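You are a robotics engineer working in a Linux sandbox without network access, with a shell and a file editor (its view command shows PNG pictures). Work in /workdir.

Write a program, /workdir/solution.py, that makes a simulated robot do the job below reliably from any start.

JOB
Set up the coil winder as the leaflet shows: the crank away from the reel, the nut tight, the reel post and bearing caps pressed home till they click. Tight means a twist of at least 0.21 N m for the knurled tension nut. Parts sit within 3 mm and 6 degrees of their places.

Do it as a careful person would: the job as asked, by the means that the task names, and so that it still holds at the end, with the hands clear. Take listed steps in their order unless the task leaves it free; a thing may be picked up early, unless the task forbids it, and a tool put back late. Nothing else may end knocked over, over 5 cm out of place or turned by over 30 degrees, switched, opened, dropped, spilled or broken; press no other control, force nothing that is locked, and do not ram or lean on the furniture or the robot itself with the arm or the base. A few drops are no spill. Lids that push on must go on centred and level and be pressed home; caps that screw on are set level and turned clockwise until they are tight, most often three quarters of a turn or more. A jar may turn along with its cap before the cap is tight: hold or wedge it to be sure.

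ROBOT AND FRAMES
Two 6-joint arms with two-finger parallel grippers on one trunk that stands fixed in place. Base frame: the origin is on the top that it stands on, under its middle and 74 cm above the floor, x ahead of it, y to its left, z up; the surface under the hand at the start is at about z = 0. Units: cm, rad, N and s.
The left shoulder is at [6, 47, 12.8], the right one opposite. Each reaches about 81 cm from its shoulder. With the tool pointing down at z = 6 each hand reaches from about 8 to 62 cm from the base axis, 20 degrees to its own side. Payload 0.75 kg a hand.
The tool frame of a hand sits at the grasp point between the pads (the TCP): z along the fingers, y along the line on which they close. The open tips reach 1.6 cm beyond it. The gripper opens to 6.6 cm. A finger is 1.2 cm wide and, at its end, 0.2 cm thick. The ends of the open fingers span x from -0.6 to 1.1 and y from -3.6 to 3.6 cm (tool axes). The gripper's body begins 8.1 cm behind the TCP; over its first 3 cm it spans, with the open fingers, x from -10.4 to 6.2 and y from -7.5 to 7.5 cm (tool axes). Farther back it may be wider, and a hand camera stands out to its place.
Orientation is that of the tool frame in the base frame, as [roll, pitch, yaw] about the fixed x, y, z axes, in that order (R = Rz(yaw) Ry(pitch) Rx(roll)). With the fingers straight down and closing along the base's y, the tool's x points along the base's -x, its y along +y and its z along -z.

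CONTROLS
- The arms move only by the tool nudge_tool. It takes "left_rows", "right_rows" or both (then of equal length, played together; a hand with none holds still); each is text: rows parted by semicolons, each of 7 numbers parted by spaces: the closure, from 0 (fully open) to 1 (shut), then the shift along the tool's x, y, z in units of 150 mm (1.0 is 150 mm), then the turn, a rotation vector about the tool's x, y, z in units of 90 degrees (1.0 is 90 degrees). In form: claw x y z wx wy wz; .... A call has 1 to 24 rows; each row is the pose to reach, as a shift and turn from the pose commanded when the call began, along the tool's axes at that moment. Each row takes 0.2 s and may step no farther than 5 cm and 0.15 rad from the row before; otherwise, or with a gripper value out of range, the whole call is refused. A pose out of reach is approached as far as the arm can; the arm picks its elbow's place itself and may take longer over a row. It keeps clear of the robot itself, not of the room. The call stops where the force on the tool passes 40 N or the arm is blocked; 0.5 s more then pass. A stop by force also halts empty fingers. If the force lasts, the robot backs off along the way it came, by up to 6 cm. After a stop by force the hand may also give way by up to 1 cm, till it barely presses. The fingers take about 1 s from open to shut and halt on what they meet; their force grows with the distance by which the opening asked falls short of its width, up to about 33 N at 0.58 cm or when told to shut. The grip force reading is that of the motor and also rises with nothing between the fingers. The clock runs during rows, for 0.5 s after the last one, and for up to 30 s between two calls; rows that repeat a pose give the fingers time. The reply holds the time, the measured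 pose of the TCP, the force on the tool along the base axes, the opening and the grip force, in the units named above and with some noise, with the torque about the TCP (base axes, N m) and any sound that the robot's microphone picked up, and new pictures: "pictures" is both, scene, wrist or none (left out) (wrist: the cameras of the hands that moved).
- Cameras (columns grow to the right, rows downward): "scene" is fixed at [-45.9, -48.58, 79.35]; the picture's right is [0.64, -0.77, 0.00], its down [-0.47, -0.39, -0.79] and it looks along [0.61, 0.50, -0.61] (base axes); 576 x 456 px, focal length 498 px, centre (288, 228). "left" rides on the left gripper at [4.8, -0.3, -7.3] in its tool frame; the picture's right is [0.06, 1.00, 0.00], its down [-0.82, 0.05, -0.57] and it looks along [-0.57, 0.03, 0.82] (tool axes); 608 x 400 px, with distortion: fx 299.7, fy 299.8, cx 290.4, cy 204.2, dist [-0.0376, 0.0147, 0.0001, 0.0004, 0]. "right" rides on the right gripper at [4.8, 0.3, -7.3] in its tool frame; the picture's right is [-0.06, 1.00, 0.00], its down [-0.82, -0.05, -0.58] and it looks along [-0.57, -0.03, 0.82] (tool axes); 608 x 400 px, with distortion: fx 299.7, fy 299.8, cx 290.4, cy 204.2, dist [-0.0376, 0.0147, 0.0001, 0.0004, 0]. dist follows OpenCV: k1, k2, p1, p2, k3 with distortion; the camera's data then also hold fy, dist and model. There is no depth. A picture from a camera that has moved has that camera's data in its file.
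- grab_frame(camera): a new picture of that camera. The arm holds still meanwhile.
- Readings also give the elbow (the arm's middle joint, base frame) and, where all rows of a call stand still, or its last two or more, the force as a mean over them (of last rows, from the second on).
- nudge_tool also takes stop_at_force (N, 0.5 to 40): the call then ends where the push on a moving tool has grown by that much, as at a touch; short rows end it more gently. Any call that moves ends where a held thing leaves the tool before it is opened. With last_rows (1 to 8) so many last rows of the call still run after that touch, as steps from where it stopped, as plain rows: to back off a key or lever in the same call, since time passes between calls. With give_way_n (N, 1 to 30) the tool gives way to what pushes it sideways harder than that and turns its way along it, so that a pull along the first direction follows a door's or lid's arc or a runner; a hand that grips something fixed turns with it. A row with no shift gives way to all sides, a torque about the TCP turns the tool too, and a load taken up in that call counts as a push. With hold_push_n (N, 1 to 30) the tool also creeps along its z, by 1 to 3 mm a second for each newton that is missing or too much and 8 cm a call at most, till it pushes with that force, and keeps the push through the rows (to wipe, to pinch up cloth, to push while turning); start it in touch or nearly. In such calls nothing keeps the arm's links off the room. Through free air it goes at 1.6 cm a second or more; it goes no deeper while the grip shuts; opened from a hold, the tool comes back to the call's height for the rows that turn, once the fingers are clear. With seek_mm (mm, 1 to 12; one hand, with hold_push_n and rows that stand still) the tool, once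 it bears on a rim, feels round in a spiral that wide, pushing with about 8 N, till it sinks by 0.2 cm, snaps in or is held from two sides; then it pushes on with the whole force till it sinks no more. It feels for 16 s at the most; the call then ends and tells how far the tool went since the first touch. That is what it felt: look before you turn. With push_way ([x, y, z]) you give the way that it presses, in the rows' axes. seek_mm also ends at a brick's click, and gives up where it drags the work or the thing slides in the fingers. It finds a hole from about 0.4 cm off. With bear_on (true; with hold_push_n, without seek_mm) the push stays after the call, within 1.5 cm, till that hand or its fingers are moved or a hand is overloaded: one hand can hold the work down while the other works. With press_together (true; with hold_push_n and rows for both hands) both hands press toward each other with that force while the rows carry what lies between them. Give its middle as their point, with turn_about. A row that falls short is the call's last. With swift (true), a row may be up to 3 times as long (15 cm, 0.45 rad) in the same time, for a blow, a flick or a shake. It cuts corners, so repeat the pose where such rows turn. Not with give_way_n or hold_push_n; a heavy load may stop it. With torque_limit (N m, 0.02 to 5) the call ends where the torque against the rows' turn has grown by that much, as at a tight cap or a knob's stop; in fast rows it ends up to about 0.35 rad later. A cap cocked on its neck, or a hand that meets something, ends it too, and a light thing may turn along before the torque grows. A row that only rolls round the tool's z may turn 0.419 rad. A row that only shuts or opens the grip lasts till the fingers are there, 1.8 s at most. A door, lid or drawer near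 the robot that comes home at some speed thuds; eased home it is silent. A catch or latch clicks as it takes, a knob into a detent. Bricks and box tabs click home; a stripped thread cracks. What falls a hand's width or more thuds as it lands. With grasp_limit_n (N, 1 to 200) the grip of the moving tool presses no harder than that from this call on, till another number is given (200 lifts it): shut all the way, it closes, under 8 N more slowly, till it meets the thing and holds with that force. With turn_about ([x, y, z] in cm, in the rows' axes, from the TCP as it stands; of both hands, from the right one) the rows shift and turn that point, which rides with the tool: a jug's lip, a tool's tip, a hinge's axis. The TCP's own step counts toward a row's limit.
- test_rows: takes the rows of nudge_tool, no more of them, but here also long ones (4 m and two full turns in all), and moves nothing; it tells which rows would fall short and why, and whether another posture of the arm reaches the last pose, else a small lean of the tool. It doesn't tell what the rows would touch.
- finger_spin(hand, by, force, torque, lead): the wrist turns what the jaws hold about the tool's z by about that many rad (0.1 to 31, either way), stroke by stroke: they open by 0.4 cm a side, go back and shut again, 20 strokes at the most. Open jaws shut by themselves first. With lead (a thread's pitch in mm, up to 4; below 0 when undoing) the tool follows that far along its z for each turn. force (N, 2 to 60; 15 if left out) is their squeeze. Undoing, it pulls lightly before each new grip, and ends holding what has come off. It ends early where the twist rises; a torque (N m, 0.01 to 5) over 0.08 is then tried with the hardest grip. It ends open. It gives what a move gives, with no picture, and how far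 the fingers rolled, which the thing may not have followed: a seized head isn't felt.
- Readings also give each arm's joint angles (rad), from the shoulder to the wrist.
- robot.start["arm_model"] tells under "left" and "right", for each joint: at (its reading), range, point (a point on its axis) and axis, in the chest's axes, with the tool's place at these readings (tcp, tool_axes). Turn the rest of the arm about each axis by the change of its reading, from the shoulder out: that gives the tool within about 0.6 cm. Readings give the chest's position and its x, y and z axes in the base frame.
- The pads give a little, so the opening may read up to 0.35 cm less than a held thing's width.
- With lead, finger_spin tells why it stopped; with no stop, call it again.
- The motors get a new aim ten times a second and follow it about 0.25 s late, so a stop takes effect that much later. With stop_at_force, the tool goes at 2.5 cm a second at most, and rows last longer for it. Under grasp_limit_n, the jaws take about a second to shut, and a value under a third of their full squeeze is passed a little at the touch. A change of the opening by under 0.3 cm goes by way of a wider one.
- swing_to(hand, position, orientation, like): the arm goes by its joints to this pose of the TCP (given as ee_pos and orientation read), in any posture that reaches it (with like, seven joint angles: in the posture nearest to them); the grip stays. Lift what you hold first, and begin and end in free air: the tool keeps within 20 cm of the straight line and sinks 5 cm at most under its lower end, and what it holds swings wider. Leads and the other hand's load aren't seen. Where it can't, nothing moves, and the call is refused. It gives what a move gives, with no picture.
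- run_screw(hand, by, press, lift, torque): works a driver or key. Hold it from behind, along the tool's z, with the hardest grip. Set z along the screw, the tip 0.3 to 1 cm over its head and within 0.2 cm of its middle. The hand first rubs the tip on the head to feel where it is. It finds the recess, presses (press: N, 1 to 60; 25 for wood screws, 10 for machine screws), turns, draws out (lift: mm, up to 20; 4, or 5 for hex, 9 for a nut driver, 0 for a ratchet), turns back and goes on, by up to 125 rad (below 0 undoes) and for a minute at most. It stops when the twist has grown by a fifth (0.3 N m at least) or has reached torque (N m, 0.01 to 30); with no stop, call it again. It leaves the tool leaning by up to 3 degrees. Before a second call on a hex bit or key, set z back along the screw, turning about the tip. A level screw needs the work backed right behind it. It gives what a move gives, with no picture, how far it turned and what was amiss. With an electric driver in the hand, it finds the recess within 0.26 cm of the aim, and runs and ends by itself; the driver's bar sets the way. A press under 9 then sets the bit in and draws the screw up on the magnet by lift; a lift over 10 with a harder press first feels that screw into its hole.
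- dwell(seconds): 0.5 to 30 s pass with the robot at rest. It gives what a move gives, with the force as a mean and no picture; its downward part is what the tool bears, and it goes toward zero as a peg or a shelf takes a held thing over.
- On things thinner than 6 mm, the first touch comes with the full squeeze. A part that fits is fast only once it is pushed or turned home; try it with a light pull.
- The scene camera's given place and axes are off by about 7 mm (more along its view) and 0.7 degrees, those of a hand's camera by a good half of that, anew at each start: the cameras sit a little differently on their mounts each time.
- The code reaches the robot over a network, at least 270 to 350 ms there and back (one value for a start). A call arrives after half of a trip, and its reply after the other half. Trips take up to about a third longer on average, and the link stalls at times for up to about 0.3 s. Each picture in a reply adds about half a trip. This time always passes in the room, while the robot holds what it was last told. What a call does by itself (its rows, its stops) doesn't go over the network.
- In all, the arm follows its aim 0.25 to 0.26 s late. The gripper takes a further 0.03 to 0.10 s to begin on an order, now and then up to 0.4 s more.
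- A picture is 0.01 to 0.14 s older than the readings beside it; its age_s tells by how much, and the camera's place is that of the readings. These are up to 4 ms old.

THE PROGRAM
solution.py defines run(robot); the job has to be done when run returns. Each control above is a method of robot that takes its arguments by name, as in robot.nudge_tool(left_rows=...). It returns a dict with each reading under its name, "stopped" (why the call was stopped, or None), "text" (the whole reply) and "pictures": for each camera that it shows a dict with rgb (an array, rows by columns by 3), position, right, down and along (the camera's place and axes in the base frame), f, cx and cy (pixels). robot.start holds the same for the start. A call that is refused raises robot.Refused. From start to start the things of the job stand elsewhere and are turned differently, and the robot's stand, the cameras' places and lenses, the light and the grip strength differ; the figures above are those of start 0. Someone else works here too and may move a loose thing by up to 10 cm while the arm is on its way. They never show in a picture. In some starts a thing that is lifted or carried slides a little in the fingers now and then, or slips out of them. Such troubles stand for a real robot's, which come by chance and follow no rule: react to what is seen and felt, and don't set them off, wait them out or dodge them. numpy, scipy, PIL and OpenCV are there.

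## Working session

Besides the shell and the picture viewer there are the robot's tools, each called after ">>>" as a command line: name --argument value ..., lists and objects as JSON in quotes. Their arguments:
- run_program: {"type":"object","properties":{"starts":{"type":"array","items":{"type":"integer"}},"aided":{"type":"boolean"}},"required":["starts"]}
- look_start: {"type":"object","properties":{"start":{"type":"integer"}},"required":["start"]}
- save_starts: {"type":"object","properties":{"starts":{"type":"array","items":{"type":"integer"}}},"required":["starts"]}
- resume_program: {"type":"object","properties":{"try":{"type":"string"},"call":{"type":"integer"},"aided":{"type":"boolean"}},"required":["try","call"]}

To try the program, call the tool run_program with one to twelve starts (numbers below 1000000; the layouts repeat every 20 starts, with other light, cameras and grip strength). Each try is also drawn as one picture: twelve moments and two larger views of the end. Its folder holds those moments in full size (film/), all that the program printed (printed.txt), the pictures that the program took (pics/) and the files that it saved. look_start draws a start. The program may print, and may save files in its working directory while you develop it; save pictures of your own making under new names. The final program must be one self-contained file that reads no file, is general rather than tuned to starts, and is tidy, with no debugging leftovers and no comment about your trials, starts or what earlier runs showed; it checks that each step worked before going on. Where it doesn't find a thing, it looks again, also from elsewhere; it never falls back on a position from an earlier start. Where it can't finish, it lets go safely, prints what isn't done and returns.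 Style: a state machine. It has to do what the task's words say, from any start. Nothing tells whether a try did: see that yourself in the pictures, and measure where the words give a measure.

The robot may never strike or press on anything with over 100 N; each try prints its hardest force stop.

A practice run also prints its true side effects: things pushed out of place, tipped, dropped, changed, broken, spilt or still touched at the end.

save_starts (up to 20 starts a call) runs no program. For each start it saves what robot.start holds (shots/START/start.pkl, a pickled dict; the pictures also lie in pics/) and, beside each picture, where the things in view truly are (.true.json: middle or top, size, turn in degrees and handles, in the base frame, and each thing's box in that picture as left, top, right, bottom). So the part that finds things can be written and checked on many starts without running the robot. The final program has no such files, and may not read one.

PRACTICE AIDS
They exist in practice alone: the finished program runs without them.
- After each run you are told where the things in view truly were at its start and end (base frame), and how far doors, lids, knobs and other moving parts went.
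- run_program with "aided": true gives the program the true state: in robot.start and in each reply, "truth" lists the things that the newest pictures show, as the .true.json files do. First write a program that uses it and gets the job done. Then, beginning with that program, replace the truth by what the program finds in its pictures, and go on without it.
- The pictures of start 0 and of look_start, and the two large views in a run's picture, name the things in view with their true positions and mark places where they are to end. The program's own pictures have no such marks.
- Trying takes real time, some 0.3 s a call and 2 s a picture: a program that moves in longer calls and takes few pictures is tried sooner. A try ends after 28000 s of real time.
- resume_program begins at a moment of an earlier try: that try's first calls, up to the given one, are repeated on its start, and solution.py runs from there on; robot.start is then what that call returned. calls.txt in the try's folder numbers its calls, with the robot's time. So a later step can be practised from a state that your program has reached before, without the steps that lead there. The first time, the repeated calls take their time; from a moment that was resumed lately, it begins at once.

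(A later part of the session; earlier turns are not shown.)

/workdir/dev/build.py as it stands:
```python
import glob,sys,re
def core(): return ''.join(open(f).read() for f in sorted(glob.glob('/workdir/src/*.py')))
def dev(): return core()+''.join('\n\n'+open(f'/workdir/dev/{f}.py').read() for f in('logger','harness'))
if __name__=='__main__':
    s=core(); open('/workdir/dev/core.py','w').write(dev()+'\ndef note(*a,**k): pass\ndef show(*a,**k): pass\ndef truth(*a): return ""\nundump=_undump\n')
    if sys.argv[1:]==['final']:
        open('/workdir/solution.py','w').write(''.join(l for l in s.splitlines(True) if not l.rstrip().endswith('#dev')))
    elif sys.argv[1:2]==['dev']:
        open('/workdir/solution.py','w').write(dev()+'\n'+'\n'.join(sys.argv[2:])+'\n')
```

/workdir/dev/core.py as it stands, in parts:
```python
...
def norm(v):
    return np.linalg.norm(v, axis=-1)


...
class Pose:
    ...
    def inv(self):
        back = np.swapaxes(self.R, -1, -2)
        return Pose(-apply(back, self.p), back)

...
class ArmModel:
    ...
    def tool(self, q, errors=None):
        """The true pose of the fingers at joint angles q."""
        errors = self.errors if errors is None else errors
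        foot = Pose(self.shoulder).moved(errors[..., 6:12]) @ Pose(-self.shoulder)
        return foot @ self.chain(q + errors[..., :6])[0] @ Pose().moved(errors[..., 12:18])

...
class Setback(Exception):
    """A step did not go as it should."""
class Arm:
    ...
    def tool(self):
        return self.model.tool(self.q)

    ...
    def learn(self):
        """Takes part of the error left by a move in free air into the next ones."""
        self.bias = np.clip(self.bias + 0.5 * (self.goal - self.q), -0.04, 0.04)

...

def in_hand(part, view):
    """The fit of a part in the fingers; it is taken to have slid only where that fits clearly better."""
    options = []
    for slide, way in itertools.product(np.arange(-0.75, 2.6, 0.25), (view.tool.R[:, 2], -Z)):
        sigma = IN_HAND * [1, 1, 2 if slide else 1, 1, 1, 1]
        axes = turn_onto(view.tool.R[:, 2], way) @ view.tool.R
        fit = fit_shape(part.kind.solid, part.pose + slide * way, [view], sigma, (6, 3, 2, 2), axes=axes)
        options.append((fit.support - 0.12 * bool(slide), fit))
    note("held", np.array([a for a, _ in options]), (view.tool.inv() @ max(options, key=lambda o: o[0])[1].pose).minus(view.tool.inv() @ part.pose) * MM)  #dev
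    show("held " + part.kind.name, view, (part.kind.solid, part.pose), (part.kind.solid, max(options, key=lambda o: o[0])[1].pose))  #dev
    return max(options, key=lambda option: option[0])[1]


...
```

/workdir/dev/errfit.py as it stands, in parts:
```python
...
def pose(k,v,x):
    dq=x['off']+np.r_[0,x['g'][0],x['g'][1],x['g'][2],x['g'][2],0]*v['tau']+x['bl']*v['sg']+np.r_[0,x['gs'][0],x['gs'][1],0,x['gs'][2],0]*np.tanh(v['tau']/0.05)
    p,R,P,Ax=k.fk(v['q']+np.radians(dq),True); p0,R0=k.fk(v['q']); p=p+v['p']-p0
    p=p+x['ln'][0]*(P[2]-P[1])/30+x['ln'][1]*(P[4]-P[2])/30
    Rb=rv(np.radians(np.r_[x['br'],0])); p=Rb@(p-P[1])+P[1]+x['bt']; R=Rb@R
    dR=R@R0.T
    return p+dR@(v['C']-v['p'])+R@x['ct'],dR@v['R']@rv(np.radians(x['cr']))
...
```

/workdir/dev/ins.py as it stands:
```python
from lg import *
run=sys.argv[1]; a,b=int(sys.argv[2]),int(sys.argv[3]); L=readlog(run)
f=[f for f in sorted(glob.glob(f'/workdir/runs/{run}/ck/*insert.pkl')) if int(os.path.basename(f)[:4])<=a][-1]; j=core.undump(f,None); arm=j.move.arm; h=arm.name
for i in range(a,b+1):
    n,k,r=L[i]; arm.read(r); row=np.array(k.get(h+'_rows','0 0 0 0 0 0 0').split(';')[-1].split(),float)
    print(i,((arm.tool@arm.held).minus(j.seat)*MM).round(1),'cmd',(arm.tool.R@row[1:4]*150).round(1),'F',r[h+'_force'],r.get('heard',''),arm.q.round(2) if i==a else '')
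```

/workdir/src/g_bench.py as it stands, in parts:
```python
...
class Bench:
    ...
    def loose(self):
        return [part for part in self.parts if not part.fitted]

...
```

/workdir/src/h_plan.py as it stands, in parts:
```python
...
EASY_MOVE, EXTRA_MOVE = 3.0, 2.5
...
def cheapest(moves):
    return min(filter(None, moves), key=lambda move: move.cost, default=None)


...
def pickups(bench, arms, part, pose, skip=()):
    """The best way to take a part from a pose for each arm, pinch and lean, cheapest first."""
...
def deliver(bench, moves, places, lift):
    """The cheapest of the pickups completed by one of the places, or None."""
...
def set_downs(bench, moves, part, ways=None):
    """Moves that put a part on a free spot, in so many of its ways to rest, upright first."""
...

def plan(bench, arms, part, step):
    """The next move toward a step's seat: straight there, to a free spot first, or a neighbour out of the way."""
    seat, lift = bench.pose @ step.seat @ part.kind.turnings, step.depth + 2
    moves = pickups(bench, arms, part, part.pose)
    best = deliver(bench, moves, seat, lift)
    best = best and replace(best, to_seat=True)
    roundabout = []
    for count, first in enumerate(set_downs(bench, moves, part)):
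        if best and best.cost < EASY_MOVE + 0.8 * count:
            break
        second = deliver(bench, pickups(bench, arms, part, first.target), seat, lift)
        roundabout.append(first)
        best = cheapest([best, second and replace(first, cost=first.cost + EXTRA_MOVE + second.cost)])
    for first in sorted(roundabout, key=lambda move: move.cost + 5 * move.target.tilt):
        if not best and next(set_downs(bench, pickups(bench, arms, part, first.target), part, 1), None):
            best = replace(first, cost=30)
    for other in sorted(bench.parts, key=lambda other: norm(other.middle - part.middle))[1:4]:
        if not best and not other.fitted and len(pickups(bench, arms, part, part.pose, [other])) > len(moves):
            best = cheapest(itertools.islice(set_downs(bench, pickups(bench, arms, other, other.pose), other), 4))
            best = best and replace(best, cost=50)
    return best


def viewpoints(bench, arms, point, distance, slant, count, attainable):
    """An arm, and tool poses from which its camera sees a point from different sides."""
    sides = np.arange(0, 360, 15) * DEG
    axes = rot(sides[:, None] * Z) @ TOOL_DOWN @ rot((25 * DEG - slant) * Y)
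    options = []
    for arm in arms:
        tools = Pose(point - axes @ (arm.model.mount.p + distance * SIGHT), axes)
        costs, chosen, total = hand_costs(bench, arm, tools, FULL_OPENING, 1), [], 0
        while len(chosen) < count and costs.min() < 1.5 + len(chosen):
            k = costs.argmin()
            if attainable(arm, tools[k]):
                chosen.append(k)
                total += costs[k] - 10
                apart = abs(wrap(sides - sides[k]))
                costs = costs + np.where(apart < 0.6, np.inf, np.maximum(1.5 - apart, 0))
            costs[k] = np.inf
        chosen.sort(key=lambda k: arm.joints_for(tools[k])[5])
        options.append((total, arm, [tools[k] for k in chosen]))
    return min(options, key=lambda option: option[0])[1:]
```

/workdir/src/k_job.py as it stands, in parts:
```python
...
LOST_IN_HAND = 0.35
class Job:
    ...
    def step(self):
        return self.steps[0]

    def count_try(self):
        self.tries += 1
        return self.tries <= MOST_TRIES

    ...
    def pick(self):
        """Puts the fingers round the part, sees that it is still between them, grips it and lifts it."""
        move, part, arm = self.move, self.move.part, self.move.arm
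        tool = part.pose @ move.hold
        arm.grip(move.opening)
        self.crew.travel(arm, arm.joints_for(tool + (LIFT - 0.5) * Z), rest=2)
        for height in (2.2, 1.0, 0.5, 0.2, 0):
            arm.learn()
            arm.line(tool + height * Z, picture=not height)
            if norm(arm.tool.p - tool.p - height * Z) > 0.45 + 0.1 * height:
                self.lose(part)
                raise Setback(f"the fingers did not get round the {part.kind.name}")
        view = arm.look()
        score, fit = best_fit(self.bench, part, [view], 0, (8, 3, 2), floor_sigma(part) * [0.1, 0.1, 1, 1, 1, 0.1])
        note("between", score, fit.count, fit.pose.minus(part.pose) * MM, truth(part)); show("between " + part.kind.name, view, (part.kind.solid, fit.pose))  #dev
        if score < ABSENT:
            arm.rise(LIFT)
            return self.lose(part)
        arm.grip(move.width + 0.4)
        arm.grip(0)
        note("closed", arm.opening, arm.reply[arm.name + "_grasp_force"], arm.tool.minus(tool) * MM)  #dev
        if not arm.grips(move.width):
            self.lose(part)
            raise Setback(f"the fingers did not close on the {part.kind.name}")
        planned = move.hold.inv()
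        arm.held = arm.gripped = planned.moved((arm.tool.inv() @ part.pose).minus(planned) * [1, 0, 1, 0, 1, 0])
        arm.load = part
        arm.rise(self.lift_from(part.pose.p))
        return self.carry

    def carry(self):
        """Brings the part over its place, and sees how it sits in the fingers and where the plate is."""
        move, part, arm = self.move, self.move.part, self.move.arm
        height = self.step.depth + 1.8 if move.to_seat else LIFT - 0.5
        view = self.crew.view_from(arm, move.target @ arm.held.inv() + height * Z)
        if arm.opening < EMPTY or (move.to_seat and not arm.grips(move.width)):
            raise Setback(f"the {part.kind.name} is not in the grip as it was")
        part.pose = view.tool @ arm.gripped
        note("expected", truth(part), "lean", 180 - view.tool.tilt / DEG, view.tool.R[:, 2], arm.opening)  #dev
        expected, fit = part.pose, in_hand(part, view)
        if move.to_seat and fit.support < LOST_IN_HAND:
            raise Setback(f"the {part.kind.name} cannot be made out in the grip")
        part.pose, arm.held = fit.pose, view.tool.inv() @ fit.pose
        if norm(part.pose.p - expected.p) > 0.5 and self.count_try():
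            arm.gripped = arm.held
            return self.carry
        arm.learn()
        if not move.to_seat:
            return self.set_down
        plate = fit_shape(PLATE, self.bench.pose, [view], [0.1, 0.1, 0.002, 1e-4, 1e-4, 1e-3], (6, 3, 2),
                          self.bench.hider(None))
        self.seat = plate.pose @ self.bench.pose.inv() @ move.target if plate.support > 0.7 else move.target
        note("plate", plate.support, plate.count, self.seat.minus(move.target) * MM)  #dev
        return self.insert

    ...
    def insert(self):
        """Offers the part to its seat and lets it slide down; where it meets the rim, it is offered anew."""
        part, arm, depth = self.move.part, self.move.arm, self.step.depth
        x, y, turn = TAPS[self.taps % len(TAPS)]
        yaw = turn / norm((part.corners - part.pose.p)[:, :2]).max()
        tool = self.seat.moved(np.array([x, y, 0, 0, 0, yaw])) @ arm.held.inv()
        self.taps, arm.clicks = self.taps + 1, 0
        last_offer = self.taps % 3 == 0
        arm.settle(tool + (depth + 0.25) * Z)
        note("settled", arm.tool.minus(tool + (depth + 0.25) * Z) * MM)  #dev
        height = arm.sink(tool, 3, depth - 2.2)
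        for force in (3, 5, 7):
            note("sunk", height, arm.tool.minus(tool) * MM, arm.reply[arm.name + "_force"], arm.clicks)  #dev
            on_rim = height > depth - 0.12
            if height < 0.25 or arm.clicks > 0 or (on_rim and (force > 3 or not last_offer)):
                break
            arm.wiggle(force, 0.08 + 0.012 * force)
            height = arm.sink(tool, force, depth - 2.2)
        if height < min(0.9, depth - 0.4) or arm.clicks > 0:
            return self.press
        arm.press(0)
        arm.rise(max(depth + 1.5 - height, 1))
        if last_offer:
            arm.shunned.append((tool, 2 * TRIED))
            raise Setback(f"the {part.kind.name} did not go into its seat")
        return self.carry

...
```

```bash
cd /workdir && python3 - <<'E'
import sys; sys.path.insert(0,'dev'); from sub import *
S('i_find','def in_hand(part, view):','def in_hand(part, view, toll):')
S('i_find','only where that fits clearly better.','only where that fits better by `toll`.')
S('i_find','fit.support - 0.12 * bool(slide)','fit.support - toll * bool(slide)')
C('k_job','''        expected, fit = part.pose, in_hand(part, view)''','''        arm.learn()
        if not move.to_seat:''','''        expected, fit = view.tool @ arm.held, in_hand(part, view, 0.12 if self.taps % 3 == 1 else 0.22)
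        if move.to_seat and fit.support < LOST_IN_HAND:
            raise Setback(f"the {part.kind.name} cannot be made out in the grip")
        part.pose, arm.held = fit.pose, view.tool.inv() @ fit.pose
        if norm(part.pose.p - expected.p) > 0.5 and self.count_try():
            return self.carry
''')
S('k_job','height < min(0.9, depth - 0.4)','height < min(0.75, depth - 0.4)')
C('h_plan','''def plan(bench, arms, part, step):''','''def viewpoints(''','''def put_aside(bench, arms, part):
    """The move that takes a part out of another's way, or None."""
    move = cheapest(itertools.islice(set_downs(bench, pickups(bench, arms, part, part.pose), part), 4))
    return move and replace(move, cost=50)


def plan(bench, arms, part, step):
    """The next move toward a step's seat: straight there, to a free spot first, or a neighbour out of the way."""
    seat, lift = bench.pose @ step.seat @ part.kind.turnings, step.depth + 2
    others = sorted(set(bench.loose()) - {part}, key=lambda other: norm(other.middle - part.middle))
    from_seat = [part.kind.solid.distance((seat[0].inv() @ other.pose)(other.kind.solid.inner)).min() for other in others]
    for other, distance in zip(others, from_seat):
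        if distance < 0.5:
            return put_aside(bench, arms, other)
    moves = pickups(bench, arms, part, part.pose)
    best = deliver(bench, moves, seat, lift)
    best = best and replace(best, to_seat=True)
    roundabout = []
    for count, first in enumerate(set_downs(bench, moves, part)):
        if best and best.cost < EASY_MOVE + 0.8 * count:
            break
        second = deliver(bench, pickups(bench, arms, part, first.target), seat, lift)
        roundabout.append(first)
        best = cheapest([best, second and replace(first, cost=first.cost + EXTRA_MOVE + second.cost)])
    for first in sorted(roundabout, key=lambda move: move.cost + 5 * move.target.tilt):
        if not best and next(set_downs(bench, pickups(bench, arms, part, first.target), part, 1), None):
            best = replace(first, cost=30)
    for rank, (other, distance) in enumerate(zip(others, from_seat)):
        if distance < 4 and best and best.cost == 30:
            best = put_aside(bench, arms, other) or best
        if not best and rank < 3 and len(pickups(bench, arms, part, part.pose, [other])) > len(moves):
            best = put_aside(bench, arms, other)
    return best


''')
E
./n 028_start74 85 135 "found\|asked\|plate" | sed 's/held \[[^]]*\]/held /'; ./py dev/ins.py 028_start74 97 104; ./n 028_start70 216 275 "found\|asked\|plate" | sed 's/held \[[^]]*\]/held /'
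```

```text
85 234s check 0.80 65 [0.14 -0.2 0.52 0.53 0.54 -0.07] T[3.12 1.01 0.] y93.0 t0
85 234s == plan guide pin left 0.92 1.20 2.80 lean 10.00 10.00 True [31.08 -5.5 0.8]
86 240s look 0.89 90 [0.55 0.49 -0. -0. -0. -0.] T[2.75 -0.58 0.01] y113.0 t0
93 248s between 0.78 90 [0.03 0.21 -0. 0. 0. -0.] T[2.75 -0.58 0.01] y113.0 t0
95 252s closed 1.03 32.80 [0.01 1.14 -1.77 0.09 0.01 0.21]
97 257s expected T[2.92 0.79 -0.23] y-170.0 t0 lean 9.96 [0.03 -0.17 -0.98] 1.03
97 257s held  [-0.19 -0.06 0.1 
101 262s settled [-2.3 0.11 -1.06 0.29 0.04 -0.17]
104 265s sunk 1.62 [-1.91 -1.02 16.18 -0.33 -0.05 -0.24] [-7.1, 12.3, 0.3] 0
107 269s expected T[3.12 1.82 -0.12] y-170.0 t0 lean 9.85 [0.02 -0.17 -0.99] 1.03
107 269s held  [-0.25 0.08 0.1
111 274s settled [-1.45 0.2 -2.18 -0.1 0.19 -0.02]
113 276s sunk 1.55 [-0.71 0.5 15.55 0.2 0.21 -0.1] [-6.7, 13.2, -1.5] 0
116 280s expected T[3.28 1.74 -0.63] y-170.0 t0 lean 10.44 [0.03 -0.18 -0.98] 1.03
116 280s held  [-0.22 0.07 0.03 -
120 285s settled [0.5 0.55 -1.55 -0.05 -0.13 -0.01]
124 289s sunk 1.43 [-0.33 0.06 14.32 -0.06 -0.01 -0.06] [-5.8, 10.6, -1.1] 0
130 300s sunk 0.67 [-0.43 1.78 6.66 0.32 0.08 0.05] [-9.3, 13.5, 0.6] 0
97 [ 2.7  1.5 35.1  0.2 -0.4  0.1] cmd [194.8 195.    5.9] F [-9.5, 16.3, -3.1]  [1.07 0.71 0.96 0.12 1.29 2.81]
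98 [ 1.   0.3 28.7 -0.1  0.   0.1] cmd [ -3.6   0.2 -10.8] F [1.1, -1.4, 4.0]  
99 [ 0.5  0.7 24.3 -0.   0.1  0.1] cmd [ 0.3  0.3 -4.2] F [2.7, -1.9, 3.7]  
100 [ 0.1  0.9 20.8  0.   0.1 -0. ] cmd [ 0.1 -0.1 -3.2] F [0.7, 0.3, 3.2]  
101 [-2.3  0.3 17.4  0.3  0.  -0.2] cmd [ 0.9 -1.9 -0.1] F [-6.9, 12.8, -0.3]  
102 [-1.9 -2.3 16.3 -0.4 -0.  -0.4] cmd [ 0.8  1.3 -2.5] F [6.7, -12.8, 8.0]  
103 [-1.6 -2.4 16.2 -0.6 -0.2 -0.2] cmd [ 1.   1.2 -4. ] F [5.8, -11.9, 9.8]  
104 [-1.9 -1.3 16.2 -0.3 -0.1 -0.2] cmd [-0.  -0.1  0.1] F [-7.1, 12.3, 0.3]  
216 479s == plan reel post left -1.08 1.20 2.80 lean 0.01 0.00 True [28.67 8.26 0.9]
219 484s look 0.75 209 [1.68 2.25 -0. 0.02 0. 0.] T[0.82 2.03 -0.09] y-25.0 t0
226 493s between 0.69 203 [0.63 -0.12 0.02 0.01 0.02 -0.] T[0.82 2.03 -0.09] y-25.0 t0
228 496s closed 1.09 33.10 [-0.04 -0.02 0.05 -0.08 0.02 0.12]
230 503s expected T[1.74 2.92 0.98] y-174.0 t0 lean 0.21 [-0. 0. -1.] 1.09
230 503s held  [-0.02 -0.07 0.
234 508s settled [1.5 0.48 -1.44 0.23 -0.11 0.25]
237 511s sunk 1.43 [0.96 -0.03 14.31 -0.01 -0.06 -0.01] [0.2, 0.3, 4.3] 0
240 515s expected T[2.26 3.51 0.52] y-174.0 t0 lean 0.49 [-0.01 -0. -1.] 1.09
240 515s held  [0.78 0.19 -0.03 -0.
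244 520s settled [-0.67 0.13 0.17 0.24 0.06 -0.28]
249 525s sunk 1.45 [-0.24 -0.76 14.5 -0.22 -0.08 -0.23] [-0.9, 1.9, 5.3] 0
252 530s expected T[2.03 3.29 0.85] y-174.0 t1 lean 1.38 [-0.02 -0. -1.] 1.09
252 530s held  [0.81 0.19 -0.0
256 534s settled [0.92 -0.02 0.63 -0.26 -0.15 0.04]
260 538s sunk 1.45 [0.89 -0.52 14.55 -0.38 -0.16 0.03] [-1.1, 1.9, 7.1] 0
264 546s sunk 1.28 [-1.21 -0.71 12.84 -0.27 -0.12 -0.17] [-4.4, 7.4, 2.6] 0
273 560s HEARD snap
275 562s sunk -0.08 [-1.09 -0.82 -0.84 -0.19 -0.02 -0.11] [1.2, -3.1, 10.6] 1
```

```bash
cd /workdir && python3 - <<'E'
import sys; sys.path.insert(0,'dev'); from sub import *
C('h_plan','''    for first in sorted(roundabout''','''def viewpoints(''','''    if roundabout and not best and min(from_seat, default=np.inf) < 3:
        best = put_aside(bench, arms, others[np.argmin(from_seat)])
    for first in sorted(roundabout, key=lambda move: move.cost + 5 * move.target.tilt):
        if not best and next(set_downs(bench, pickups(bench, arms, part, first.target), part, 1), None):
            best = replace(first, cost=30)
    for other in others[:3]:
        if not best and len(pickups(bench, arms, part, part.pose, [other])) > len(moves):
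            best = put_aside(bench, arms, other)
    return best


''')
S('h_plan','''    for other, distance in zip(others, from_seat):
        if distance < 0.5:
            return put_aside(bench, arms, other)
''','''    if min(from_seat, default=np.inf) < 0.5:
        return put_aside(bench, arms, others[np.argmin(from_seat)])
''')
E
a=$(grep "SETBACK" runs/028_start61/notes.txt | head -1 | cut -d' ' -f1); ./n 028_start61 $((a-12)) $((a+50)) "found\|asked\|plate\|has [cb]" | sed 's/held \[[^]]*\]/held /'; python3 dev/build.py dev "STOP=lambda j,s:_R[0].last['t']>2800"; ./py dev/tplan.py 17 2 | cut -c1-300
```

```text
74 185s look 0.86 90 [-0.02 -0.64 -0. 0. -0. 0.] T[4.78 2.09 0.02] y164.0 t0
81 194s between 0.67 90 [-0.05 -0.22 -0. -0. -0. -0.] T[4.78 2.09 0.02] y164.0 t0
83 197s closed 1.06 26.50 [0.19 0.38 -1.68 -0.08 -0.25 0.]
85 200s SETBACK carry the right arm stopped: stopped in row 1 (right hand): the held thing left the tool; the commanded pose is now the measured one
85 200s lose guide pin [15.78 -0.28 6.04]
94 229s has guide roller 0.79 [39.76 -16.78 1.] 0.00 T[4.39 0.84 -0.02] y-150.0 t0
94 229s has guide roller 0.78 [10.93 -19.64 1.] 0.00 T[4.74 1.37 -0.] y-110.0 t0
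94 229s has reel post 0.76 [35.88 10.89 4.71] 0.01 T[4.17 1.15 -0.07] y-110.0 t0
94 229s has winder upright 0.76 [11.19 23.39 3.9] 0.02 T[4.06 1.1 0.01] y142.0 t0
94 229s has winder upright 0.71 [30.66 46.73 3.9] 0.02 T[3.42 1.69 -0.01] y-32.0 t0
94 229s has knurled tension nut 0.70 [3.28 33.39 0.7] 0.00 T[4.17 1.12 0.01] y10.0 t0
94 229s has guide pin 0.83 [15.84 -0.13 2.3] 0.00 T[4.62 1.29 0.01] y173.0 t0
94 229s == plan guide pin right -0.46 1.20 2.80 lean 0.00 0.00 True [30.95 -5.54 0.8]
96 241s look 0.81 90 [0.7 -0.92 -0. -0. -0. -0.] T[3.92 2.2 0.01] y173.0 t0
103 249s between 0.71 90 [-0.06 -0.25 0. -0.01 -0. 0.] T[3.92 2.2 0.01] y173.0 t0
105 252s closed 1.07 26.40 [0.08 -0.83 -1.39 -0.26 0.03 -0.04]
107 256s expected T[4.53 2.04 -1.19] y175.0 t1 lean 0.13 [0. -0. -1.] 1.07
107 256s held  [0.32 -0.34 -0.0
111 261s settled [-1.8 0.09 -0.46 -0.14 -0.19 0.15]
120 270s sunk 0.04 [0.43 0.05 0.36 0.24 -0.09 0.09] [2.6, 2.7, 10.5] 0
121 271s pressed [0.63 0.42 0.25 0.34 -0.14 0.1] [3.8, 5.7, 8.7] 0
125 278s check 0.87 64 [-0.06 0.04 0.15 -0.55 -0.55 0.07] T[4.51 1.41 0.] y176.0 t0
125 278s == plan guide roller right 1.97 3.20 4.80 lean 0.00 0.00 True [30.94 1.46 2.4]
126 284s look 0.79 98 [0.74 -1.51 -0.01 0. -0. 0.] T[4.01 2.88 0.01] y-110.0 t0
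133 292s between 0.70 97 [-0.07 -0.2 -0.03 -0. -0. -0.] T[4.01 2.88 0.01] y-110.0 t0
135 296s closed 3.07 26.30 [-0. -1.65 -1.63 -0.24 -0.15 -0.1]
17  ller r 2.6 0/0; ller r 2.4 0/0; ight r 50.0 10/10 ->[14 -9] t0 post r 4.4 1/1 (12s) ->[ 16 -20] t99 post r 2.2 44/55; disc l 3.8 45/45 (19s);
2  ller l 2.8 0/0; ller r 3.3 0/0 ->[14  0] t0 llar l 2.0 0/0; ight l 5.7 10/10 (10s) ->[10 -4] t90 ight r 3.2 45/45;  cap l 3.3 0/0 ->[12  0] t0
```

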